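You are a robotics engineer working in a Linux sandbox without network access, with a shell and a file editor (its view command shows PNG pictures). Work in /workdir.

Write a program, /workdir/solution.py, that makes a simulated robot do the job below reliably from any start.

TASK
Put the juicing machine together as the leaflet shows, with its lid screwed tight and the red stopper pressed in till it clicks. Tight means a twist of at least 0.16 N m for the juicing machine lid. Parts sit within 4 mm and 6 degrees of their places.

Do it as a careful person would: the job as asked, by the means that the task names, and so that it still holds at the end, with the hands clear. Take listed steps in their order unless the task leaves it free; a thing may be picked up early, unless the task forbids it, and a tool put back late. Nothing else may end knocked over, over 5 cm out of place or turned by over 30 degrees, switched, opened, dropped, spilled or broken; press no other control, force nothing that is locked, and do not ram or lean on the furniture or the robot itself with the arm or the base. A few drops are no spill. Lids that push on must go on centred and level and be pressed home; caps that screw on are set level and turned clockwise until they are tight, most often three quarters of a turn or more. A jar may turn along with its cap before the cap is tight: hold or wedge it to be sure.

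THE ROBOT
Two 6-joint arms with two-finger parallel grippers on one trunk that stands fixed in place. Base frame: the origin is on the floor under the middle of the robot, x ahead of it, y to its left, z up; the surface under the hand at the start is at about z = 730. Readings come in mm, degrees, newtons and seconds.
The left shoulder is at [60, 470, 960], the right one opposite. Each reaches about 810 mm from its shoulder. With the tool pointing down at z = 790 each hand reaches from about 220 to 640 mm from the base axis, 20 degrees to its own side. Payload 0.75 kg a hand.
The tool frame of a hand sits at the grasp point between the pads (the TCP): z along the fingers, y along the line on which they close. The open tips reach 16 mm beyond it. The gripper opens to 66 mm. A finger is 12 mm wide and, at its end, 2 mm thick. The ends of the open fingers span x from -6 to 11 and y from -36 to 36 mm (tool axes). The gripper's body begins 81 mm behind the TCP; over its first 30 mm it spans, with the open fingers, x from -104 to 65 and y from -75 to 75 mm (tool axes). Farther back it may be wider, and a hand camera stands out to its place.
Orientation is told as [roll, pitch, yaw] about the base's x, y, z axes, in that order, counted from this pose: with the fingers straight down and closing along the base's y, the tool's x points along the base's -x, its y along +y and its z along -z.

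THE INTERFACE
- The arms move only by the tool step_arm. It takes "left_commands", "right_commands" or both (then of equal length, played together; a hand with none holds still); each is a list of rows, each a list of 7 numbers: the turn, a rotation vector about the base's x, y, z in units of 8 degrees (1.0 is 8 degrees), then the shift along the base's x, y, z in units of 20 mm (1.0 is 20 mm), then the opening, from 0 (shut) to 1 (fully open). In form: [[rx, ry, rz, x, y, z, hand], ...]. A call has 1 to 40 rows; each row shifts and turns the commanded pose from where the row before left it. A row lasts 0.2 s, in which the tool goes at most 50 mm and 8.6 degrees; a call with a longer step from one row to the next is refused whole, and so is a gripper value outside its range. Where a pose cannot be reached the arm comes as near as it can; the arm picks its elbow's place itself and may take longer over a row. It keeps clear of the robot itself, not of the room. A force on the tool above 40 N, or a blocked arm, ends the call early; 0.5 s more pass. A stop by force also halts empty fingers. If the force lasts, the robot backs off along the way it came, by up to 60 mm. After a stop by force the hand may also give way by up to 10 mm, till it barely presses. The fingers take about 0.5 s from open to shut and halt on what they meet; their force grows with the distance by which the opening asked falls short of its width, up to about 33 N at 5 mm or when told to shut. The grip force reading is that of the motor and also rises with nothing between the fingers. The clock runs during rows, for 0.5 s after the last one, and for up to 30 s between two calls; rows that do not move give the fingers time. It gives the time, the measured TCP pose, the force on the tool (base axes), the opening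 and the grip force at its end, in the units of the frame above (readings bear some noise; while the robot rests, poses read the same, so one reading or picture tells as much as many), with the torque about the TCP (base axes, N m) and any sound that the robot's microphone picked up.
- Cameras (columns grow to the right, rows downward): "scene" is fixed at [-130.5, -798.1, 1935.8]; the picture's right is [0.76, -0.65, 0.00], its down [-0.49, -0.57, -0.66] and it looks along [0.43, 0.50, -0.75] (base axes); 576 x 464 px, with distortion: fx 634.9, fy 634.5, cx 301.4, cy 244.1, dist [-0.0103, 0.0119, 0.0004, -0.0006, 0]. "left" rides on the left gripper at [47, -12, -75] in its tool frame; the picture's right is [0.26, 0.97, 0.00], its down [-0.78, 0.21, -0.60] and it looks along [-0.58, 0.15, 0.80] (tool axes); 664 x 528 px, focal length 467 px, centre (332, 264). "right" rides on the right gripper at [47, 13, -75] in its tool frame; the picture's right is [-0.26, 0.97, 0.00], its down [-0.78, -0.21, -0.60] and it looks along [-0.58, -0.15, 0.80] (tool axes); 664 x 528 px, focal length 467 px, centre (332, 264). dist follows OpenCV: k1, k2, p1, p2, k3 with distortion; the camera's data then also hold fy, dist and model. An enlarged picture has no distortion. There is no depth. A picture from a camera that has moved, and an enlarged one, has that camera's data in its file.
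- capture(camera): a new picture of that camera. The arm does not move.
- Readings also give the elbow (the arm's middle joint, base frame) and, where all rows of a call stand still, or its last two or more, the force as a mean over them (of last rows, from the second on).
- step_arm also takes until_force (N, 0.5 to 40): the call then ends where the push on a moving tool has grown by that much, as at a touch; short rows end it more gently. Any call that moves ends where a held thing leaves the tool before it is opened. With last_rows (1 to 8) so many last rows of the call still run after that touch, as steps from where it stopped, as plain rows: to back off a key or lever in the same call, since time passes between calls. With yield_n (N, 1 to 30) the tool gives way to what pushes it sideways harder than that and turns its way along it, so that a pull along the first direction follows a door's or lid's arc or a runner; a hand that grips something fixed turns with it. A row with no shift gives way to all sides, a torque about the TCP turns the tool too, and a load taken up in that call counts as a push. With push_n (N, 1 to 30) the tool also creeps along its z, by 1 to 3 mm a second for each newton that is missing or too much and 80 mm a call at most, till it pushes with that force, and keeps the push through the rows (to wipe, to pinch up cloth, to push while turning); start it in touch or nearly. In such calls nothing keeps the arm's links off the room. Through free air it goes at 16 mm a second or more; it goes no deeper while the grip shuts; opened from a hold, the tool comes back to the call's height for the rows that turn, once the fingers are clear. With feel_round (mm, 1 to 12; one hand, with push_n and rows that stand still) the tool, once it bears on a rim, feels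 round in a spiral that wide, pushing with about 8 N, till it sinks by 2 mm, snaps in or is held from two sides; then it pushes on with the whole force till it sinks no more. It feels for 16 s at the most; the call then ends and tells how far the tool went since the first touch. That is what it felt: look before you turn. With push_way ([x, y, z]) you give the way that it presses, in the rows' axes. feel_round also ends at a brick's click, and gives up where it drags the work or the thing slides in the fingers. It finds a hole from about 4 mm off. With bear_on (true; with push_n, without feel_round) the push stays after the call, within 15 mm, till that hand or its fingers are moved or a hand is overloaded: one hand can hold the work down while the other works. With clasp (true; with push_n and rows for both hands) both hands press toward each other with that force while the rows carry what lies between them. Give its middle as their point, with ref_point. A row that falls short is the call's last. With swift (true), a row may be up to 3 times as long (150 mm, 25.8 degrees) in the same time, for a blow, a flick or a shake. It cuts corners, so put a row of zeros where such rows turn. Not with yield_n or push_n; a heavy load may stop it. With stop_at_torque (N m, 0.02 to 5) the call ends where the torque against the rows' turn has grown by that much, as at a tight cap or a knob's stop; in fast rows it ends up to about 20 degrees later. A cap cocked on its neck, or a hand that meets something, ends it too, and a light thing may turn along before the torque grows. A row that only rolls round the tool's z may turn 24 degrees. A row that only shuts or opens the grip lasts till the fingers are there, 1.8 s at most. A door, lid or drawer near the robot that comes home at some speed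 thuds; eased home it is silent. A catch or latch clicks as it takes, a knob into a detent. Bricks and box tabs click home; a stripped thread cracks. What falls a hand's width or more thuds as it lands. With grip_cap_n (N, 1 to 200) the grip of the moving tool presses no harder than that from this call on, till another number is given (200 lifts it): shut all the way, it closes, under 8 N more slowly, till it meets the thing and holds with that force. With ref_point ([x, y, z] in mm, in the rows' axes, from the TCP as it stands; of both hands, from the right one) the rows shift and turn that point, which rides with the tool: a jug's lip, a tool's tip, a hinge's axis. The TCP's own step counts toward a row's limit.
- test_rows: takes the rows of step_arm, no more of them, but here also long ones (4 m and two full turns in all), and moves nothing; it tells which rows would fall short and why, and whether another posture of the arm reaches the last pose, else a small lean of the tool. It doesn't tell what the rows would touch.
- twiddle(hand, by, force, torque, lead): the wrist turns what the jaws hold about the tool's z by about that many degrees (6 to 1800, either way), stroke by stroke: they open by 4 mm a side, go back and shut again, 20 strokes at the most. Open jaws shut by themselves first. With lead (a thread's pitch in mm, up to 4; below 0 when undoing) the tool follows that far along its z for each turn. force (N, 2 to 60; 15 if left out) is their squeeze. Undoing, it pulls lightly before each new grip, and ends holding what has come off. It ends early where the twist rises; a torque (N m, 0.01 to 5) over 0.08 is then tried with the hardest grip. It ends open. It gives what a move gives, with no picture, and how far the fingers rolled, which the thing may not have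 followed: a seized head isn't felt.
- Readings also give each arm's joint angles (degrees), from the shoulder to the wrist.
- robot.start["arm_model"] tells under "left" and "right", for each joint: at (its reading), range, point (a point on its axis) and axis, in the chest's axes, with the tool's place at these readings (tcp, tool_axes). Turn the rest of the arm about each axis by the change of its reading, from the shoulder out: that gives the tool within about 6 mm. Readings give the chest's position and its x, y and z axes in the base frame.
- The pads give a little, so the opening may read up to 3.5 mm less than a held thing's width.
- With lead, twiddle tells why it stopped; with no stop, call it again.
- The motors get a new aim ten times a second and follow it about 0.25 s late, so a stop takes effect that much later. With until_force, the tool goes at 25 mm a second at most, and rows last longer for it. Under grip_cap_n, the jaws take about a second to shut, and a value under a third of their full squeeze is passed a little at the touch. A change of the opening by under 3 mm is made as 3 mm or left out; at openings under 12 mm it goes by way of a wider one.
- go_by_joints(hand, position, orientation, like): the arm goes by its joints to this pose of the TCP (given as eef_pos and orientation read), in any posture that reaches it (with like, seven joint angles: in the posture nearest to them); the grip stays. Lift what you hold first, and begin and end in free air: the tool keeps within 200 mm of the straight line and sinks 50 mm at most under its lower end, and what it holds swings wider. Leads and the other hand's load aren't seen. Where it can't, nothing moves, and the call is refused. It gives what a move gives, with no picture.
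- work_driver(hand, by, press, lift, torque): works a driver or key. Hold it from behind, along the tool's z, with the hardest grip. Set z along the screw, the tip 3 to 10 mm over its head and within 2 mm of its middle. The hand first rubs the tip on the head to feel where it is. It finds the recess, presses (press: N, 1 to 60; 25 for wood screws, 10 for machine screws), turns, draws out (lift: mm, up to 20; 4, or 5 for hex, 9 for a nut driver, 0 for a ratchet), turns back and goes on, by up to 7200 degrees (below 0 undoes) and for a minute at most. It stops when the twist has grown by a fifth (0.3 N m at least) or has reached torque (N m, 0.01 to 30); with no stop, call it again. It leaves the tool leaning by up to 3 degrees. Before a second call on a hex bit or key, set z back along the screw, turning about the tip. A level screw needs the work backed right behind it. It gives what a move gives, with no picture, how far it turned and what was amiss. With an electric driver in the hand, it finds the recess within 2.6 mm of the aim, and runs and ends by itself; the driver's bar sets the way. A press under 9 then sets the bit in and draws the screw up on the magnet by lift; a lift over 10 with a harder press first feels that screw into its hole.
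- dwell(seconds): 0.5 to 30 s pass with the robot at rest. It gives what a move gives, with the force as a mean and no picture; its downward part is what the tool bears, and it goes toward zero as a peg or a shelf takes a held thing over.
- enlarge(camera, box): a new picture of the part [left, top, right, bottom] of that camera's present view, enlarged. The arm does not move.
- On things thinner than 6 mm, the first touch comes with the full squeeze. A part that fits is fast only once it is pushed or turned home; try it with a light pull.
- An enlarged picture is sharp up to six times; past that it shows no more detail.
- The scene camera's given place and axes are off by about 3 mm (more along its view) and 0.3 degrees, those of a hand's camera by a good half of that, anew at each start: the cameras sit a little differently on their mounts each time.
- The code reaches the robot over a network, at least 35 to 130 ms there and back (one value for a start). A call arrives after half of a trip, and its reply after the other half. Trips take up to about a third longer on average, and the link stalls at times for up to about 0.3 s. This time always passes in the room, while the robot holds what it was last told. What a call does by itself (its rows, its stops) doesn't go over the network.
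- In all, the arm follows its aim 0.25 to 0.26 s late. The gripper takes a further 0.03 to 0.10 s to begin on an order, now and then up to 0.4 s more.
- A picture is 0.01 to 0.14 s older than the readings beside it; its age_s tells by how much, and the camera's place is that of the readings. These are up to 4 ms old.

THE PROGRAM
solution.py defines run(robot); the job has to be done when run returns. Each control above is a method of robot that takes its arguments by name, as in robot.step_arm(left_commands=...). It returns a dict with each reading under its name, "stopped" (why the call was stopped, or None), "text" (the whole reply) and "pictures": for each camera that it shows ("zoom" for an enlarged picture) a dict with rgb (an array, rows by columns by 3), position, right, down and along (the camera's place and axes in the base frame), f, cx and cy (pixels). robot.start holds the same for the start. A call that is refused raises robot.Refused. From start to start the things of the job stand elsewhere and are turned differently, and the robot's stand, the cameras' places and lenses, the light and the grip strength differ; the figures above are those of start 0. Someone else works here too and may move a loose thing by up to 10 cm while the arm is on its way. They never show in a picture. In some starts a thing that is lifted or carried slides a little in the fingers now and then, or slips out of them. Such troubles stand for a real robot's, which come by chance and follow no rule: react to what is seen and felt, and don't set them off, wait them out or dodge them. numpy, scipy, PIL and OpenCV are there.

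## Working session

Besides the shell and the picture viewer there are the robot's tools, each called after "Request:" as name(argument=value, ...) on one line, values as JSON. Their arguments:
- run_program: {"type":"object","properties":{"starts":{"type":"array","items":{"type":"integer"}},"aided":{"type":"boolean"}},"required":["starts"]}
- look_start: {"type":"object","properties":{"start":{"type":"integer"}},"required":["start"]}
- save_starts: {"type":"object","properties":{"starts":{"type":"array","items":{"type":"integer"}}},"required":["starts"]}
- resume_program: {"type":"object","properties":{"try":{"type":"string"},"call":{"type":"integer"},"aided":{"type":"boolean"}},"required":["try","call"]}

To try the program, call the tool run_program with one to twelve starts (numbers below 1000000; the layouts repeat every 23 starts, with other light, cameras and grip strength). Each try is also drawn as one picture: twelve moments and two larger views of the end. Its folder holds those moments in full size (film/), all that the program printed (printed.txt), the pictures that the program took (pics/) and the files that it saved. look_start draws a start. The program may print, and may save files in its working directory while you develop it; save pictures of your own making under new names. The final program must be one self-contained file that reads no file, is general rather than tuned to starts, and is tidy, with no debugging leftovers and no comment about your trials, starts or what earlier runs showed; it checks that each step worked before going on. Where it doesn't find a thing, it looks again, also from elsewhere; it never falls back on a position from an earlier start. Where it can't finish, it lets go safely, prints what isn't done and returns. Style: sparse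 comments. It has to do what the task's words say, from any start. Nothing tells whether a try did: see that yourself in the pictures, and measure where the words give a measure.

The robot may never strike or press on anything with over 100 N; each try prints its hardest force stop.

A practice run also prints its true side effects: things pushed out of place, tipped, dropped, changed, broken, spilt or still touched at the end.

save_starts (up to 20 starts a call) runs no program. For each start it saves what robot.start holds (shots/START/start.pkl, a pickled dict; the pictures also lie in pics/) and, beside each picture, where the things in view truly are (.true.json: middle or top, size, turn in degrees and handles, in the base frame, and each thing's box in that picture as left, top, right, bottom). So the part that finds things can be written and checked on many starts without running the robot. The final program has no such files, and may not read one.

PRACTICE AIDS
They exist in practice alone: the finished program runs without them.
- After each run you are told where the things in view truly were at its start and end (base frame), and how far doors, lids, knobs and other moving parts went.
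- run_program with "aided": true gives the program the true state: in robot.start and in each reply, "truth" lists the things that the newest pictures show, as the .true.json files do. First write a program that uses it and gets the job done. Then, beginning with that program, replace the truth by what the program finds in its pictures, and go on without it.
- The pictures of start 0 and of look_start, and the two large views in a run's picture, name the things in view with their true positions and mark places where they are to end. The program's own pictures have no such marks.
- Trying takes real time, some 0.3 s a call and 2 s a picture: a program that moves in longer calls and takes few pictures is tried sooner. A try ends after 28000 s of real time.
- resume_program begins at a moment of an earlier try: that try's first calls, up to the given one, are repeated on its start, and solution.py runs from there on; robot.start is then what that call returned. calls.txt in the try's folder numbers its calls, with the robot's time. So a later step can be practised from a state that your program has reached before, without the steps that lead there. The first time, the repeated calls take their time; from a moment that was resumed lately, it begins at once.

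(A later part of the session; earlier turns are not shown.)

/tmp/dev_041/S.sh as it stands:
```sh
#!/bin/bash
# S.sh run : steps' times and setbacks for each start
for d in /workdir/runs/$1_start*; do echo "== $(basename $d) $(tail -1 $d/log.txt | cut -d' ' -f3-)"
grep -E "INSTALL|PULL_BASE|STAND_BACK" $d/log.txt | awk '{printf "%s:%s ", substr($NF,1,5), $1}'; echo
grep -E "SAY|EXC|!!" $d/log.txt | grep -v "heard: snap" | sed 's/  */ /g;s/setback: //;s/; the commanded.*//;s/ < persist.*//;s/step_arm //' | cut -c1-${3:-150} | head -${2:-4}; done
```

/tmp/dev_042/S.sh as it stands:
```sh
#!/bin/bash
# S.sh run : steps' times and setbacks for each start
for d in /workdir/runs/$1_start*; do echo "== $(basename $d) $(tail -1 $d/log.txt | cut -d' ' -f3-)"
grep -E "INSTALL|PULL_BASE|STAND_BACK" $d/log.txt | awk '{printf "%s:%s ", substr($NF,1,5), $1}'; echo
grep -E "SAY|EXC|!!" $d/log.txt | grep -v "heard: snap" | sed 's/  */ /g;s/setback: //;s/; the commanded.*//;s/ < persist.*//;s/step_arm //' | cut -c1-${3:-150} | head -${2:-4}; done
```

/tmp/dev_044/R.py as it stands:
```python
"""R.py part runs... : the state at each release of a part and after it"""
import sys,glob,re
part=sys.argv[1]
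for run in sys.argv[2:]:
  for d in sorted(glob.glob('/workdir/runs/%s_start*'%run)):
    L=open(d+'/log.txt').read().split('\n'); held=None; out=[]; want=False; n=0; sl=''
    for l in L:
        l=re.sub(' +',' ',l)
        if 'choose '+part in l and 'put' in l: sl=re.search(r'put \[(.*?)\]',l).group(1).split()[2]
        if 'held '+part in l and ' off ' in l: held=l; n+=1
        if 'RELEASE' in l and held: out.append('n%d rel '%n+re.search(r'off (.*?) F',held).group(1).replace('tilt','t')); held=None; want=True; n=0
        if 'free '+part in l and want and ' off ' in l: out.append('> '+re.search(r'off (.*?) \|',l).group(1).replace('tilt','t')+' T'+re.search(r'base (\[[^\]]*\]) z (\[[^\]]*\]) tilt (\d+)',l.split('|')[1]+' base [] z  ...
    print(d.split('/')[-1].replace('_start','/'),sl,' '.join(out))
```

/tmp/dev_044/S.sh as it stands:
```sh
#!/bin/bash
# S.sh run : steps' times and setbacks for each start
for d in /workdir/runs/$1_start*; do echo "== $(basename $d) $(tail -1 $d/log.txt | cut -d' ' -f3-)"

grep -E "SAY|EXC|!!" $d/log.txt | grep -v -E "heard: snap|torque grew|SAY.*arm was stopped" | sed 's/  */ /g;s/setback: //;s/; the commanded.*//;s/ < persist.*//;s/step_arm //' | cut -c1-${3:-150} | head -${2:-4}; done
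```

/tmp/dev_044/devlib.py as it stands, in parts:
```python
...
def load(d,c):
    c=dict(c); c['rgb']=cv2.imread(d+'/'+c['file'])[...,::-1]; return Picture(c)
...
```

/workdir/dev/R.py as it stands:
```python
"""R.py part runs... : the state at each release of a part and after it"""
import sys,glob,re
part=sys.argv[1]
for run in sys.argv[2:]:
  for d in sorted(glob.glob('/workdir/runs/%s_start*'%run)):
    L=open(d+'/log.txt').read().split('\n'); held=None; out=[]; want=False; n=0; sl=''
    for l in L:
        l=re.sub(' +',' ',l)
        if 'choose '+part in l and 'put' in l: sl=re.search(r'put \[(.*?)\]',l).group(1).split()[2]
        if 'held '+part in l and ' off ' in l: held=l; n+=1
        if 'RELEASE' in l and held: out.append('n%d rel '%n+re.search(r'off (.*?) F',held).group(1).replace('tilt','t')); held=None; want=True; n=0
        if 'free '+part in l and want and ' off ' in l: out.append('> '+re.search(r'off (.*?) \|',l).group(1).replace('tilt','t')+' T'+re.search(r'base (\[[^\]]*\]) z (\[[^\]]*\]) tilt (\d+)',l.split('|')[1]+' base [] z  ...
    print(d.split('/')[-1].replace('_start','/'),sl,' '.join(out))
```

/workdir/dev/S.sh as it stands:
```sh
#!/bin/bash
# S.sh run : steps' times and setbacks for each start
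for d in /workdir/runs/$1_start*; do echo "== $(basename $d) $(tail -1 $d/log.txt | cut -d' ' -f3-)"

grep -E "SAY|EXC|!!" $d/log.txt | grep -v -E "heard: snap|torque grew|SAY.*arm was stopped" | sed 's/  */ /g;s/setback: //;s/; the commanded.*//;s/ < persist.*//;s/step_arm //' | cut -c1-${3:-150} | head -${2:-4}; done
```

Request:
run_program(starts=[38,41,42,43,44,45,34,23,25,26], aided=true)

```text
start 38: the program ran to its end; ended at 912 s after 776 calls; force stops 0; side effects: none; picture: runs/044_start38/film.png
truly, at the start (base frame, mm): juicing machine base middle [535.0, -50.0, 823.0], turned -84.0 degrees; pulp cup middle [520.0, -486.0, 782.0], turned -95.0 degrees; juice beaker middle [538.0, -287.0, 782.0], turned -95.0 degrees; froth sieve middle [417.0, -345.0, 750.0], turned -73.0 degrees; juicing bowl middle [604.0, 330.0, 777.0], turned -90.0 degrees; shaft seal middle [542.0, -369.0, 744.0], turned 82.0 degrees; wiper cage middle [660.0, -323.0, 766.0], turned -95.0 degrees; strainer basket middle [647.0, -472.0, 772.0], turned -95.0 degrees; juicing auger middle [507.0, 176.0, 775.0], turned -90.0 degrees; feed hopper middle [632.0, 175.0, 757.0], turned -90.0 degrees; food pusher middle [404.0, 196.0, 780.0], turned -90.0 degrees; juicing machine lid middle [438.0, 339.0, 775.0], turned -90.0 degrees; spout stopper middle [260.0, -382.0, 741.0], turned 104.0 degrees; juicing machine parts tray middle [529.0, 265.0, 734.0], turned -90.0 degrees; juicing machine fittings tray middle [554.0, -388.0, 734.0], turned -95.0 degrees
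truly, at the end (base frame, mm): juicing machine base middle [313.0, -46.0, 823.0], turned -112.0 degrees; pulp cup middle [279.0, 44.0, 789.0], turned -153.0 degrees; juice beaker middle [227.0, -88.0, 788.0], turned -130.0 degrees; froth sieve middle [227.0, -87.0, 825.0], turned -39.0 degrees; juicing bowl middle [332.0, -53.0, 912.0], turned -114.0 degrees; feed hopper middle [350.0, -61.0, 1031.0], turned 145.0 degrees; food pusher middle [350.0, -61.0, 1022.0], turned 144.0 degrees; juicing machine lid middle [349.0, -61.0, 985.0], turned 51.0 degrees; spout stopper middle [241.0, -80.0, 898.0], turned 159.0 degrees; juicing machine parts tray middle [530.0, 265.0, 734.0], turned -90.0 degrees; juicing machine fittings tray middle [554.0, -388.0, 734.0], turned -95.0 degrees

start 41: the program ran to its end; ended at 1037 s after 1004 calls; force stops 0; side effects: none; picture: runs/044_start41/film.png
truly, at the start (base frame, mm): juicing machine base middle [534.0, 57.0, 823.0], turned -89.0 degrees; pulp cup middle [541.0, -413.0, 782.0], turned -88.0 degrees; juice beaker middle [535.0, -213.0, 782.0], turned -88.0 degrees; froth sieve middle [453.0, -316.0, 750.0], turned -88.0 degrees; juicing bowl middle [608.0, 466.0, 777.0], turned -89.0 degrees; shaft seal middle [290.0, -152.0, 740.0], turned -43.0 degrees; wiper cage middle [661.0, -235.0, 766.0], turned -88.0 degrees; strainer basket middle [665.0, -385.0, 772.0], turned -88.0 degrees; juicing auger middle [514.0, 309.0, 775.0], turned -89.0 degrees; feed hopper middle [639.0, 310.0, 757.0], turned -89.0 degrees; food pusher middle [416.0, 349.0, 780.0], turned -161.0 degrees; juicing machine lid middle [442.0, 471.0, 775.0], turned -89.0 degrees; spout stopper middle [449.0, -392.0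, 746.0], turned -129.0 degrees; juicing machine fittings tray middle [563.0, -312.0, 734.0], turned -88.0 degrees
truly, at the end (base frame, mm): juicing machine base middle [327.0, -12.0, 823.0], turned -100.0 degrees; pulp cup middle [276.0, 70.0, 789.0], turned 61.0 degrees; juice beaker middle [251.0, -70.0, 788.0], turned -52.0 degrees; froth sieve middle [252.0, -69.0, 825.0], turned 135.0 degrees; juicing bowl middle [347.0, -15.0, 912.0], turned -103.0 degrees; feed hopper middle [365.0, -20.0, 1031.0], turned -147.0 degrees; food pusher middle [364.0, -20.0, 1022.0], turned 55.0 degrees; juicing machine lid middle [366.0, -20.0, 985.0], turned -147.0 degrees; spout stopper middle [263.0, -61.0, 898.0], turned -178.0 degrees; juicing machine parts tray middle [535.0, 399.0, 734.0], turned -89.0 degrees; juicing machine fittings tray middle [563.0, -312.0, 734.0], turned -88.0 degrees

start 42: the program ran to its end; ended at 884 s after 804 calls; force stops 0; side effects: none; picture: runs/044_start42/film.png
truly, at the start (base frame, mm): juicing machine base middle [451.0, 10.0, 823.0], turned -90.0 degrees; pulp cup middle [484.0, -429.0, 782.0], turned -89.0 degrees; juice beaker middle [479.0, -229.0, 782.0], turned -89.0 degrees; froth sieve middle [396.0, -331.0, 750.0], turned -89.0 degrees; juicing bowl middle [569.0, 380.0, 777.0], turned -90.0 degrees; shaft seal middle [264.0, -312.0, 740.0], turned -36.0 degrees; wiper cage middle [605.0, -251.0, 766.0], turned -89.0 degrees; strainer basket middle [608.0, -401.0, 772.0], turned -89.0 degrees; juicing auger middle [424.0, 253.0, 775.0], turned -101.0 degrees; feed hopper middle [598.0, 225.0, 757.0], turned -90.0 degrees; food pusher middle [247.0, 243.0, 775.0], turned 29.0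 degrees; juicing machine lid middle [403.0, 388.0, 775.0], turned -90.0 degrees; spout stopper middle [373.0, -411.0, 746.0], turned -173.0 degrees; juicing machine fittings tray middle [506.0, -328.0, 734.0], turned -89.0 degrees
truly, at the end (base frame, mm): juicing machine base middle [332.0, -36.0, 823.0], turned -92.0 degrees; pulp cup middle [271.0, 39.0, 789.0], turned -93.0 degrees; juice beaker middle [266.0, -103.0, 788.0], turned 66.0 degrees; froth sieve middle [266.0, -102.0, 825.0], turned 86.0 degrees; juicing bowl middle [354.0, -35.0, 912.0], turned -94.0 degrees; feed hopper middle [372.0, -38.0, 1031.0], turned 149.0 degrees; food pusher middle [372.0, -38.0, 1022.0], turned -122.0 degrees; juicing machine lid middle [372.0, -37.0, 985.0], turned -124.0 degrees; spout stopper middle [278.0, -93.0, 898.0], turned -97.0 degrees; juicing machine parts tray middle [495.0, 315.0, 734.0], turned -90.0 degrees; juicing machine fittings tray middle [506.0, -328.0, 734.0], turned -89.0 degrees; juicing machine leaflet middle [799.0, 343.0, 863.0], turned -87.0 degrees

start 43: the program ran to its end; ended at 920 s after 812 calls; force stops 0; side effects: none; picture: runs/044_start43/film.png
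truly, at the start (base frame, mm): juicing machine base middle [450.0, -9.0, 823.0], turned -89.0 degrees; pulp cup middle [477.0, -439.0, 782.0], turned -88.0 degrees; juice beaker middle [470.0, -239.0, 782.0], turned -88.0 degrees; froth sieve middle [389.0, -342.0, 750.0], turned -88.0 degrees; juicing bowl middle [564.0, 376.0, 777.0], turned -88.0 degrees; shaft seal middle [264.0, -459.0, 740.0], turned 168.0 degrees; wiper cage middle [596.0, -260.0, 766.0], turned -88.0 degrees; strainer basket middle [601.0, -410.0, 772.0], turned -88.0 degrees; juicing auger middle [473.0, 218.0, 775.0], turned -88.0 degrees; feed hopper middle [598.0, 222.0, 757.0], turned -88.0 degrees; food pusher middle [389.0, 216.0, 780.0], turned 0.0 degrees; juicing machine lid middle [398.0, 379.0, 775.0], turned -88.0 degrees; spout stopper middle [360.0, -481.0, 746.0], turned -96.0 degrees; juicing machine fittings tray middle [499.0, -338.0, 734.0], turned -88.0 degrees; juicing machine parts tray middle [492.0, 309.0, 734.0], turned -88.0 degrees
truly, at the end (base frame, mm): juicing machine base middle [339.0, -42.0, 823.0], turned -95.0 degrees; pulp cup middle [282.0, 36.0, 789.0], turned 180.0 degrees; juice beaker middle [268.0, -107.0, 788.0], turned 129.0 degrees; froth sieve middle [269.0, -106.0, 825.0], turned 135.0 degrees; juicing bowl middle [360.0, -43.0, 912.0], turned -97.0 degrees; feed hopper middle [379.0, -47.0, 1031.0], turned 151.0 degrees; food pusher middle [379.0, -47.0, 1022.0], turned -166.0 degrees; juicing machine lid middle [379.0, -46.0, 985.0], turned 40.0 degrees; spout stopper middle [281.0, -97.0, 898.0], turned 172.0 degrees; juicing machine parts tray middle [492.0, 309.0, 734.0], turned -88.0 degrees; juicing machine fittings tray middle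 [499.0, -338.0, 734.0], turned -88.0 degrees; juicing machine leaflet middle [795.0, 280.0, 863.0], turned -88.0 degrees

start 44: the program ran to its end; ended at 906 s after 819 calls; force stops 0; side effects: none; picture: runs/044_start44/film.png
truly, at the start (base frame, mm): juicing machine base middle [493.0, 0.0, 823.0], turned -93.0 degrees; pulp cup middle [490.0, -418.0, 782.0], turned -89.0 degrees; juice beaker middle [486.0, -218.0, 782.0], turned -89.0 degrees; froth sieve middle [262.0, -196.0, 745.0], turned -132.0 degrees; juicing bowl middle [569.0, 380.0, 777.0], turned -90.0 degrees; shaft seal middle [484.0, -305.0, 744.0], turned 76.0 degrees; wiper cage middle [612.0, -241.0, 766.0], turned -89.0 degrees; strainer basket middle [640.0, -410.0, 772.0], turned -164.0 degrees; juicing auger middle [473.0, 225.0, 775.0], turned -90.0 degrees; feed hopper middle [598.0, 225.0, 757.0], turned -90.0 degrees; food pusher middle [370.0, 245.0, 780.0], turned -90.0 degrees; juicing machine lid middle [403.0, 388.0, 775.0], turned -90.0 degrees; spout stopper middle [415.0, -441.0, 746.0], turned -31.0 degrees; juicing machine fittings tray middle [513.0, -318.0, 734.0], turned -89.0 degrees; juicing machine parts tray middle [495.0, 315.0, 734.0], turned -90.0 degrees
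truly, at the end (base frame, mm): juicing machine base middle [318.0, -39.0, 823.0], turned -90.0 degrees; pulp cup middle [254.0, 34.0, 789.0], turned -47.0 degrees; juice beaker middle [255.0, -111.0, 788.0], turned -118.0 degrees; froth sieve middle [255.0, -110.0, 825.0], turned 6.0 degrees; juicing bowl middle [339.0, -37.0, 912.0], turned -92.0 degrees; feed hopper middle [358.0, -38.0, 1031.0], turned -134.0 degrees; food pusher middle [357.0, -38.0, 1022.0], turned 91.0 degrees; juicing machine lid middle [357.0, -38.0, 985.0], turned 162.0 degrees; spout stopper middle [265.0, -98.0, 898.0], turned -154.0 degrees; juicing machine parts tray middle [495.0, 315.0, 734.0], turned -90.0 degrees; juicing machine fittings tray middle [513.0, -318.0, 734.0], turned -89.0 degrees

start 45: the program ran to its end; ended at 925 s after 822 calls; force stops 0; side effects: none; picture: runs/044_start45/film.png
truly, at the start (base frame, mm): juicing machine base middle [557.0, -47.0, 823.0], turned -87.0 degrees; pulp cup middle [509.0, -425.0, 782.0], turned -141.0 degrees; juice beaker middle [520.0, -265.0, 782.0], turned -90.0 degrees; froth sieve middle [252.0, -323.0, 745.0], turned 101.0 degrees; juicing bowl middle [619.0, 330.0, 777.0], turned -90.0 degrees; shaft seal middle [426.0, -293.0, 744.0], turned -39.0 degrees; wiper cage middle [645.0, -290.0, 766.0], turned -90.0 degrees; strainer basket middle [645.0, -440.0, 772.0], turned -90.0 degrees; juicing auger middle [523.0, 175.0, 775.0], turned -90.0 degrees; feed hopper middle [648.0, 175.0, 757.0], turned -90.0 degrees; food pusher middle [431.0, 195.0, 780.0], turned 89.0 degrees; juicing machine lid middle [453.0, 338.0, 775.0], turned -90.0 degrees; spout stopper middle [286.0, -441.0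, 741.0], turned -172.0 degrees; juicing machine fittings tray middle [545.0, -365.0, 734.0], turned -90.0 degrees
truly, at the end (base frame, mm): juicing machine base middle [333.0, -39.0, 823.0], turned -97.0 degrees; pulp cup middle [278.0, 41.0, 789.0], turned -79.0 degrees; juice beaker middle [260.0, -101.0, 788.0], turned 60.0 degrees; froth sieve middle [259.0, -101.0, 825.0], turned 169.0 degrees; juicing bowl middle [354.0, -40.0, 912.0], turned -99.0 degrees; feed hopper middle [372.0, -44.0, 1031.0], turned -129.0 degrees; food pusher middle [372.0, -45.0, 1022.0], turned -15.0 degrees; juicing machine lid middle [373.0, -44.0, 985.0], turned -129.0 degrees; spout stopper middle [273.0, -91.0, 898.0], turned 170.0 degrees; juicing machine fittings tray middle [545.0, -365.0, 734.0], turned -90.0 degrees; juicing machine parts tray middle [545.0, 265.0, 734.0], turned -90.0 degrees

start 34: the program ran to its end; ended at 975 s after 894 calls; force stops 0; side effects: none; picture: runs/044_start34/film.png
truly, at the start (base frame, mm): juicing machine base middle [508.0, 33.0, 823.0], turned -90.0 degrees; pulp cup middle [435.0, -379.0, 782.0], turned -100.0 degrees; juice beaker middle [520.0, -165.0, 782.0], turned -90.0 degrees; froth sieve middle [435.0, -265.0, 750.0], turned -90.0 degrees; juicing bowl middle [619.0, 431.0, 777.0], turned -90.0 degrees; shaft seal middle [420.0, -155.0, 744.0], turned -90.0 degrees; wiper cage middle [645.0, -190.0, 766.0], turned -90.0 degrees; strainer basket middle [647.0, -380.0, 772.0], turned -28.0 degrees; juicing auger middle [523.0, 275.0, 775.0], turned -90.0 degrees; feed hopper middle [648.0, 275.0, 757.0], turned -90.0 degrees; food pusher middle [257.0, 220.0, 775.0], turned -54.0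 degrees; juicing machine lid middle [453.0, 438.0, 775.0], turned -90.0 degrees; spout stopper middle [260.0, -190.0, 741.0], turned -121.0 degrees; juicing machine fittings tray middle [545.0, -265.0, 734.0], turned -90.0 degrees
truly, at the end (base frame, mm): juicing machine base middle [333.0, 47.0, 823.0], turned -101.0 degrees; pulp cup middle [284.0, 130.0, 789.0], turned 177.0 degrees; juice beaker middle [256.0, -10.0, 788.0], turned -165.0 degrees; froth sieve middle [257.0, -9.0, 825.0], turned -9.0 degrees; juicing bowl middle [353.0, 44.0, 912.0], turned -103.0 degrees; feed hopper middle [370.0, 39.0, 1031.0], turned 154.0 degrees; food pusher middle [370.0, 40.0, 1022.0], turned 25.0 degrees; juicing machine lid middle [371.0, 39.0, 985.0], turned 31.0 degrees; spout stopper middle [268.0, -1.0, 898.0], turned 167.0 degrees; juicing machine parts tray middle [545.0, 365.0, 734.0], turned -90.0 degrees; juicing machine fittings tray middle [545.0, -265.0, 734.0], turned -90.0 degrees

start 23: the program ran to its end; ended at 857 s after 763 calls; force stops 0; side effects: none; picture: runs/044_start23/film.png
truly, at the start (base frame, mm): juicing machine base middle [484.0, -5.0, 823.0], turned -84.0 degrees; pulp cup middle [399.0, -448.0, 782.0], turned 63.0 degrees; juice beaker middle [476.0, -228.0, 782.0], turned -90.0 degrees; froth sieve middle [392.0, -328.0, 750.0], turned -90.0 degrees; juicing bowl middle [564.0, 390.0, 777.0], turned -87.0 degrees; shaft seal middle [484.0, -332.0, 744.0], turned -49.0 degrees; wiper cage middle [602.0, -252.0, 766.0], turned -90.0 degrees; strainer basket middle [602.0, -402.0, 772.0], turned -90.0 degrees; juicing auger middle [477.0, 230.0, 775.0], turned -87.0 degrees; feed hopper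 middle [601.0, 237.0, 757.0], turned -87.0 degrees; food pusher middle [359.0, 240.0, 780.0], turned 98.0 degrees; juicing machine lid middle [398.0, 388.0, 775.0], turned -87.0 degrees; spout stopper middle [256.0, -331.0, 741.0], turned -58.0 degrees; juicing machine fittings tray middle [502.0, -328.0, 734.0], turned -90.0 degrees; juicing machine parts tray middle [494.0, 321.0, 734.0], turned -87.0 degrees
truly, at the end (base frame, mm): juicing machine base middle [324.0, -40.0, 823.0], turned -91.0 degrees; pulp cup middle [261.0, 35.0, 789.0], turned 129.0 degrees; juice beaker middle [256.0, -109.0, 788.0], turned -176.0 degrees; froth sieve middle [256.0, -108.0, 825.0], turned -10.0 degrees; juicing bowl middle [345.0, -40.0, 912.0], turned -94.0 degrees; feed hopper middle [363.0, -41.0, 1031.0], turned 166.0 degrees; food pusher middle [363.0, -41.0, 1022.0], turned -10.0 degrees; juicing machine lid middle [363.0, -41.0, 985.0], turned -136.0 degrees; spout stopper middle [268.0, -97.0, 898.0], turned -96.0 degrees; juicing machine parts tray middle [494.0, 321.0, 734.0], turned -87.0 degrees; juicing machine fittings tray middle [502.0, -328.0, 734.0], turned -90.0 degrees

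start 25: the program ran to its end; ended at 1053 s after 950 calls; force stops 0; side effects: none; picture: runs/044_start25/film.png
truly, at the start (base frame, mm): juicing machine base middle [553.0, 98.0, 823.0], turned -92.0 degrees; pulp cup middle [538.0, -353.0, 782.0], turned -82.0 degrees; juice beaker middle [511.0, -155.0, 782.0], turned -82.0 degrees; froth sieve middle [440.0, -265.0, 750.0], turned -82.0 degrees; juicing bowl middle [607.0, 502.0, 777.0], turned -92.0 degrees; shaft seal middle [297.0, -203.0, 740.0], turned -174.0 degrees; wiper cage middle [638.0, -163.0, 766.0], turned -82.0 degrees; strainer basket middle [689.0, -335.0, 772.0], turned -69.0 degrees; juicing auger middle [505.0, 350.0, 775.0], turned -92.0 degrees; feed hopper middle [630.0, 346.0, 757.0], turned -92.0 degrees; food pusher middle [403.0, 374.0, 780.0], turned -92.0 degrees; juicing machine lid middle [441.0, 516.0, 775.0], turned -92.0 degrees; spout stopper middle [293.0, -292.0, 741.0], turned 140.0 degrees; juicing machine fittings tray middle [549.0, -250.0, 734.0], turned -82.0 degrees
truly, at the end (base frame, mm): juicing machine base middle [334.0, 42.0, 823.0], turned -95.0 degrees; pulp cup middle [276.0, 120.0, 789.0], turned -84.0 degrees; juice beaker middle [264.0, -23.0, 788.0], turned -153.0 degrees; froth sieve middle [263.0, -22.0, 825.0], turned 132.0 degrees; juicing bowl middle [355.0, 42.0, 912.0], turned -97.0 degrees; feed hopper middle [373.0, 40.0, 1031.0], turned -160.0 degrees; food pusher middle [373.0, 40.0, 1022.0], turned -27.0 degrees; juicing machine lid middle [373.0, 39.0, 985.0], turned 170.0 degrees; spout stopper middle [276.0, -12.0, 898.0], turned 169.0 degrees; juicing machine fittings tray middle [549.0, -250.0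, 734.0], turned -82.0 degrees; juicing machine parts tray middle [531.0, 440.0, 734.0], turned -92.0 degrees

start 26: the program ran to its end; ended at 931 s after 878 calls; force stops 0; side effects: none; picture: runs/044_start26/film.png
truly, at the start (base frame, mm): juicing machine base middle [529.0, -62.0, 823.0], turned -88.0 degrees; pulp cup middle [470.0, -465.0, 782.0], turned -90.0 degrees; juice beaker middle [470.0, -265.0, 782.0], turned -90.0 degrees; froth sieve middle [385.0, -365.0, 750.0], turned -90.0 degrees; juicing bowl middle [562.0, 375.0, 777.0], turned -86.0 degrees; shaft seal middle [252.0, -454.0, 740.0], turned -86.0 degrees; wiper cage middle [595.0, -290.0, 766.0], turned -90.0 degrees; strainer basket middle [618.0, -467.0, 772.0], turned 33.0 degrees; juicing auger middle [477.0, 213.0, 775.0], turned -86.0 degrees; feed hopper middle [602.0, 222.0, 757.0], turned -86.0 degrees; food pusher middle [373.0, 225.0, 780.0], turned -86.0 degrees; juicing machine lid middle [396.0, 370.0, 775.0], turned -86.0 degrees; spout stopper middle [269.0, -251.0, 741.0], turned -76.0 degrees; juicing machine fittings tray middle [495.0, -365.0, 734.0], turned -90.0 degrees; juicing machine parts tray middle [493.0, 304.0, 734.0], turned -86.0 degrees
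truly, at the end (base frame, mm): juicing machine base middle [333.0, -37.0, 823.0], turned -100.0 degrees; pulp cup middle [282.0, 44.0, 789.0], turned -136.0 degrees; juice beaker middle [258.0, -95.0, 788.0], turned -107.0 degrees; froth sieve middle [258.0, -95.0, 825.0], turned 39.0 degrees; juicing bowl middle [353.0, -39.0, 912.0], turned -101.0 degrees; feed hopper middle [371.0, -44.0, 1031.0], turned 159.0 degrees; food pusher middle [371.0, -44.0, 1022.0], turned -49.0 degrees; juicing machine lid middle [372.0, -43.0, 985.0], turned -98.0 degrees; spout stopper middle [271.0, -87.0, 898.0], turned -100.0 degrees; juicing machine fittings tray middle [495.0, -365.0, 734.0], turned -90.0 degrees; juicing machine parts tray middle [493.0, 304.0, 734.0], turned -86.0 degrees
```

```bash
cd /workdir; sed -i 's/^grep -E "INSTALL|PULL_BASE|STAND_BACK".*$//; s/grep -v "heard: snap"/grep -v -E "heard: snap|torque grew|SAY.*arm was stopped"/' dev/S.sh; dev/S.sh 044 5 150; python3 dev/R.py strainer 044 | cut -c1-110
```

```text
== 044_start23 #763 cpu 83 mem 326
== 044_start25 cpu 94 mem 341
 174 #126 SAY the base is not where it was confirm:126 < bring:592 < install:647 < next_part:706
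== 044_start26 #878 cpu 94 mem 332
== 044_start34 #894 cpu 89 mem 322
 697 #643 SAY the lid is not where it was approach:260 < pick:271 < bring:593 < install:647 < next_part:706
== 044_start38 #776 cpu 100 mem 334
 92 #70 SAY the base is not where it was confirm:126 < bring:592 < install:647 < next_part:706
== 044_start41 cpu 103 mem 345
== 044_start42 #804 cpu 86 mem 339
== 044_start43 #812 cpu 83 mem 331
== 044_start44 #819 cpu 89 mem 329
 754 #679 SAY the pusher is not where it was approach:264 < pick:271 < bring:593 < install:647 < next_part:706
== 044_start45 #822 cpu 94 mem 336
 47 #24 SAY the base is not where it was approach:260 < pull_base:547 < place_base:517 < install:643 < next_part:706
044/23 -0.81 n3 rel 0.8 z 29.8 t 0.2 > 1.7 z 0.6 t 2.1 T[0.5 -1.3][145. 219.]0
044/25 -0.81 n4 rel 0.7 z 27.1 t 0.6 > 1.1 z 0.3 t 0.5 T[1.6 0.4][145. 219.]0
044/26 -0.81 n6 rel 2.0 z 28.5 t 0.5 > 1.2 z 0.2 t 0.6 T[2.3 -1.1][145. 219.]0
044/34 -0.81 n4 rel 1.2 z 28.2 t 0.5 > 1.0 z 0.5 t 2.3 T[2.3 -0.4][145. 219.]0
044/38 -0.81 n3 rel 1.5 z 31.8 t 0.6 > 0.9 z -0.2 t 0.4 T[2.1 0.9][145. 219.]0
044/41 -0.81 n4 rel 0.3 z 25.7 t 0.2 > 1.5 z -0.0 t 0.7 T[1.3 -1.3][145. 219.]0
044/42 -0.81 n3 rel 0.9 z 25.5 t 0.2 > 1.3 z 0.5 t 1.0 T[1.5 0.4][145. 219.]0
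044/43 -0.81 n3 rel 1.0 z 15.3 t 1.7 > 0.8 z -0.0 t 0.7 T[1.8 -1.6][145. 219.]0
044/44 -0.81 n4 rel 1.2 z 27.4 t 0.2 > 0.8 z 0.6 t 1.7 T[2.5 -1. ][145. 219.]0
044/45 -0.81 n3 rel 0.3 z 24.5 t 0.5 > 0.7 z -0.1 t 0.5 T[1.8 -0.2][145. 219.]0
```

```bash
cd /workdir; cat > dev/V.py <<'EOF'
"""V.py runs... : verdict from the logs of aided runs"""
import sys,glob,re
Z=dict(cup=11,beaker=11,sieve=80,bowl=140,seal=140,cage=145,strainer=145,auger=160,lid=214,hopper=279,pusher=247,stopper=152)
for run in sys.argv[1:]:
  for d in sorted(glob.glob('/workdir/runs/%s_start*'%run)):
    t=open(d+'/log.txt').read(); bad=[]
    for n,z in Z.items():
        m=re.findall(r'TRUTH %s: true(\S*) in base \[(.*?)\] z \[ *(\S+) .*?tilt (\d+)'%n,t)
        if not m: bad.append(n+'?'); continue
        old,xy,zz,tilt=m[-1]
        if abs(float(zz)-z)>1.1 or int(tilt)>2 or old: bad.append('%s%s z%s t%s'%(n,old,zz,tilt))
    tz=[float(x) for x in re.findall(r'roll \(2, 1.*?z \S+ (\S+) ',t)]
    F=max([float(x) for x in re.findall(r'strain .* (\S+?) *\]\n',t)] or [0])
    print(d.split('/')[-1],'snap' if 'heard: snap' in t else 'NO SNAP','torque',tz[-1:],'maxF',F,bad or 'ok')
EOF
python3 dev/V.py 044; rm -rf /tmp/dev_044; cp -r dev /tmp/dev_044
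```

```text
044_start23 snap torque [0.55] maxF 27.0 ok
044_start25 snap torque [0.39] maxF 24.7 ok
044_start26 snap torque [0.54] maxF 28.4 ok
044_start34 snap torque [0.39] maxF 28.9 ok
044_start38 snap torque [0.59] maxF 24.6 ok
044_start41 snap torque [0.41] maxF 27.5 ok
044_start42 snap torque [0.54] maxF 27.3 ok
044_start43 snap torque [0.56] maxF 24.7 ok
044_start44 snap torque [0.42] maxF 32.4 ok
044_start45 snap torque [0.56] maxF 25.8 ok
```

View /workdir/runs/044_start38/film.png

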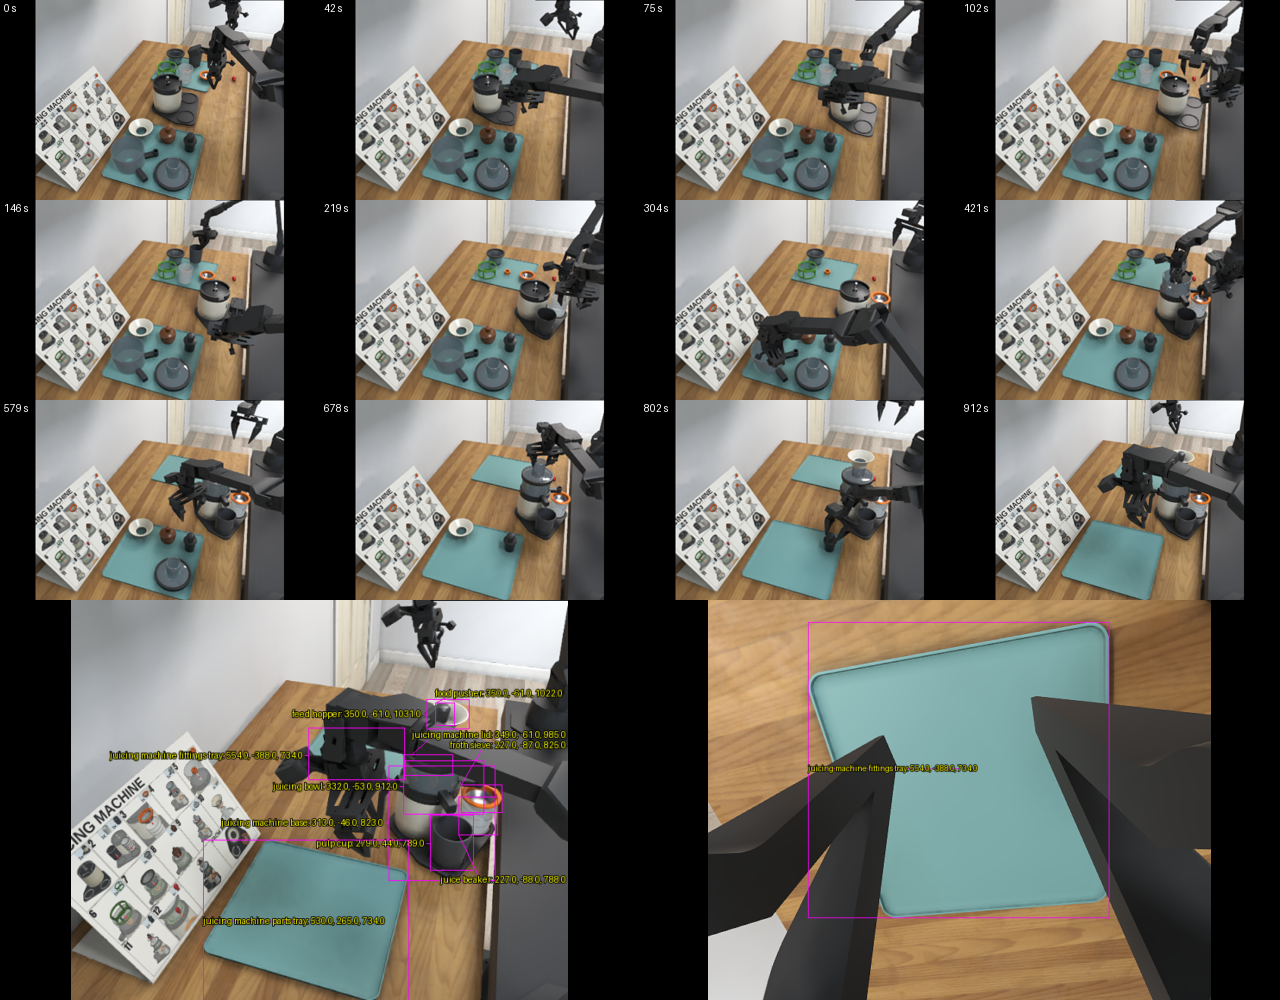

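```bash
cd /workdir; sed -n '1,/INSTALL beaker/p' runs/044_start38/log.txt | grep -E "PULL|SAY|refind|free base|jaws 0|CHECK" | sed 's/  */ /g' | cut -c1-150; cat > /tmp/t3.py <<'EOF'
import sys; sys.path.insert(0,'/workdir/dev')
from replay import *
C=pickle.load(open('/workdir/runs/%s/calls.pkl'%sys.argv[1],'rb'))
for i,(k,a,r) in list(enumerate(C))[int(sys.argv[2]):int(sys.argv[3])]:
    if k=='step_arm':
        h='left' if 'left_commands' in a else 'right'; print(i+1,h[0],r[h+'_eef_pos'],r[h+'_orientation'],r[h+'_force'],r[h+'_finger_gap'],r['stopped'] or '')
EOF
python3 /tmp/t3.py 044_start38 28 112 | cut -c1-110 | head -44
```

```text
 29 #19 PULL_BASE right
 46 #24 free base 0.60 in base [-38.2 0. ] z 0.0 | true in base [-37.5 0. ] z [ 0. 186.] tilt 0 yaw 0
 49 #28 free base 0.59 in base [-38.2 -0. ] z 0.0 | true in base [-37.5 0. ] z [ 0. 186.] tilt 0 yaw 0
 54 #31 jaws 0 -> 7.3 24.1
 83 #63 free base 0.54 in base [-38.3 -0. ] z 0.0 | true in base [-37.5 -0. ] z [ 0. 186.] tilt 0 yaw 0
 83 #63 CHECKPOINT pull
 89 #66 refind cup True [ 517.7 -486.6 734.7] tilt 0 | true [520.0, -486.0, 782.0] 0
 92 #70 free base 0.02 in base [-38.3 0. ] z 0.0 | true in base [-37.5 0. ] z [ 0. 186.] tilt 0 yaw 0
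 92 #70 SAY setback: the base is not where it was confirm:126 < bring:592 < install:647 < next_part:706 < persist:700
 96 #72 refind base True [350.7 -97.8 730. ] tilt 0 | true [315.0, -94.0, 823.0] 0
 96 #72 PULL_BASE right
 102 #77 free base 0.58 in base [-38.2 0. ] z 0.0 | true in base [-37.5 0. ] z [ 0. 186.] tilt 0 yaw 0
 106 #81 free base 0.61 in base [-38.2 0. ] z 0.0 | true in base [-37.5 0. ] z [ 0. 186.] tilt 0 yaw 0
 109 #83 jaws 0 -> 7.3 24.6
 122 #97 free base 0.42 in base [-38.3 -0. ] z 0.0 | true in base [-37.5 0. ] z [ 0. 186.] tilt 0 yaw 0
 122 #97 CHECKPOINT pull
 129 #100 refind cup True [ 518. -486.9 735. ] tilt 0 | true [520.0, -486.0, 782.0] 0
 144 #111 jaws 0 -> 2.3 24.0
 185 #140 CHECKPOINT cup
29 r [507.4, -60.5, 894.5] [1.3, -26.1, 94.5] [0.9, 0.7, 1.8] 26.1 
30 r [507.9, -59.8, 892.3] [1.6, -26.5, 94.2] [-0.6, 0.3, 1.3] 26.1 
31 r [509.4, -60.0, 891.4] [0.9, -26.9, 94.9] [5.5, 2.6, 7.4] 7.3 
32 r [488.4, -60.9, 891.1] [1.5, -25.5, 91.0] [12.1, 0.3, -8.2] 7.3 
35 r [462.3, -56.9, 891.5] [2.3, -25.5, 88.6] [14.7, 2.7, -8.3] 7.3 
38 r [437.9, -55.8, 892.1] [2.2, -25.6, 87.6] [13.0, -0.2, -6.9] 7.3 
41 r [413.6, -55.1, 892.4] [2.2, -25.5, 87.7] [11.0, 0.6, -9.5] 7.3 
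44 r [390.0, -53.1, 892.6] [2.0, -25.4, 87.5] [11.4, -0.1, -9.2] 7.3 
47 r [366.7, -51.7, 892.7] [2.0, -25.2, 87.2] [11.2, -0.1, -9.3] 7.3 
50 r [342.9, -50.9, 893.0] [2.0, -25.3, 87.4] [12.5, 1.0, -10.3] 6.9 
53 r [318.8, -50.9, 893.5] [1.9, -25.2, 87.6] [11.0, 0.5, -9.4] 6.9 
56 r [303.4, -49.4, 893.4] [2.4, -25.1, 87.5] [11.1, 2.5, -10.6] 6.9 
59 r [301.0, -48.9, 893.7] [2.5, -25.1, 87.3] [4.6, 9.9, -2.9] 6.9 
60 r [301.7, -51.3, 893.6] [2.9, -24.8, 86.8] [1.4, 2.5, -1.1] 25.7 
61 r [301.0, -53.4, 946.7] [2.9, -24.8, 86.3] [-0.1, 0.1, -2.0] 25.7 
64 r [300.8, -53.4, 947.5] [2.8, -24.8, 86.5] [0.1, 1.1, -2.4] 66.0 
65 r [418.7, -450.4, 982.9] [1.6, 2.0, -2.9] [3.7, 0.3, -1.8] 66.0 
67 l [256.6, 231.7, 905.0] [0.6, -31.9, -90.3] [3.8, -1.9, -0.7] 66.0 
71 r [224.0, -133.4, 1083.8] [1.2, 3.0, 57.2] [-1.3, -3.6, -3.1] 66.0 
73 l [201.9, 90.0, 977.8] [-2.9, -29.7, -60.6] [-0.1, 2.0, -0.5] 66.0 
75 r [283.6, -94.3, 954.2] [1.4, 0.0, 85.5] [0.1, 1.0, 2.1] 66.0 
78 r [283.6, -94.5, 953.2] [1.4, 0.1, 85.5] [0.2, 1.0, 1.6] 25.7 
79 r [284.8, -93.2, 918.6] [1.1, -0.4, 84.5] [0.2, 0.1, 0.8] 25.7 
82 r [285.9, -93.8, 893.2] [1.3, -0.1, 84.7] [0.9, 0.2, 2.1] 25.7 
83 r [287.4, -94.0, 892.9] [1.1, -0.2, 85.7] [0.8, 1.9, 8.4] 7.3 
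84 r [294.1, -70.6, 903.0] [0.8, -1.6, 85.1] [-4.2, -8.1, -13.6] 7.6 
87 r [297.1, -44.3, 907.4] [1.2, -1.7, 83.3] [-7.9, -10.4, -8.4] 8.6 
90 r [311.4, -25.9, 911.3] [0.9, -2.6, 82.6] [-9.4, -8.2, -7.4] 9.6 
93 r [304.9, -26.1, 907.3] [1.6, -1.9, 80.3] [-3.1, -2.1, -7.7] 8.9 
94 r [302.1, -26.2, 906.3] [1.8, -1.6, 80.5] [-2.6, -2.7, -0.8] 25.4 
95 r [303.5, -25.9, 954.0] [1.7, -1.3, 79.4] [1.1, 0.2, -3.0] 25.4 
98 r [303.4, -25.7, 954.7] [1.7, -1.4, 79.4] [1.7, 2.6, -0.8] 65.3 
99 r [420.8, -454.6, 984.8] [1.0, 1.8, -3.2] [4.6, 0.0, 0.5] 65.3 
101 l [264.7, 242.6, 899.6] [0.1, -31.2, -88.3] [2.5, -2.0, -1.9] 66.0 
103 r [479.3, -508.5, 886.2] [-4.2, -1.2, 117.6] [-0.8, -0.1, 0.3] 65.3 
106 r [479.1, -508.7, 885.6] [-4.3, -1.4, 118.0] [-1.0, -0.1, 0.5] 23.8 
107 r [481.1, -508.7, 852.7] [-4.0, -1.3, 118.2] [1.0, -0.5, 1.6] 23.8 
110 r [484.7, -507.3, 828.5] [-4.1, -1.4, 118.5] [1.0, 0.3, 1.8] 23.8 
111 r [484.9, -507.0, 828.3] [-4.1, -1.5, 118.4] [0.4, -0.6, 5.2] 2.3 
112 r [483.4, -507.3, 856.8] [-3.7, -1.6, 118.7] [0.1, -0.1, -3.4] 2.3 
```

```bash
cd /workdir; ls; ls dev; wc -l dev/p*.py; cat dev/build.py; cat solution.py
```

```text
dev
mont.py
pics
runs
shots
solution.py
start0
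L.sh
R.py
S.sh
V.py
__pycache__
build.py
c1.py
c2.py
c3.py
c4.py
c5.py
c6.py
c7.py
c8.py
c9.py
d1.py
d2.py
d3.py
d4.py
d5.py
devlib.py
dry.py
dryall.sh
e1.py
ed.py
f0.py
f1.py
f2.py
f3.py
f4.py
g1.py
g2.py
g3.py
harness.py
l1.py
old_p7.txt
p1_geometry.py
p2_shapes.py
p3_vision.py
p4_world.py
p5_motion.py
p6_find.py
p7_job.py
replay.py
resid.sh
s1.py
sol_full.py
t1.py
t2.py
t3.py
t4.py
x0.py
  243 dev/p1_geometry.py
   97 dev/p2_shapes.py
  172 dev/p3_vision.py
  268 dev/p4_world.py
  251 dev/p5_motion.py
  129 dev/p6_find.py
  737 dev/p7_job.py
 1897 total
import glob
parts=[open(f).read().strip('\n') for f in sorted(glob.glob('/workdir/dev/p[0-9]_*.py'))]
open('/workdir/solution.py','w').write('\n\n\n'.join(parts)+'\n')
import sys; sys.path.insert(0,'/workdir/dev')
from harness import *
def run(robot):
    full(robot)
```

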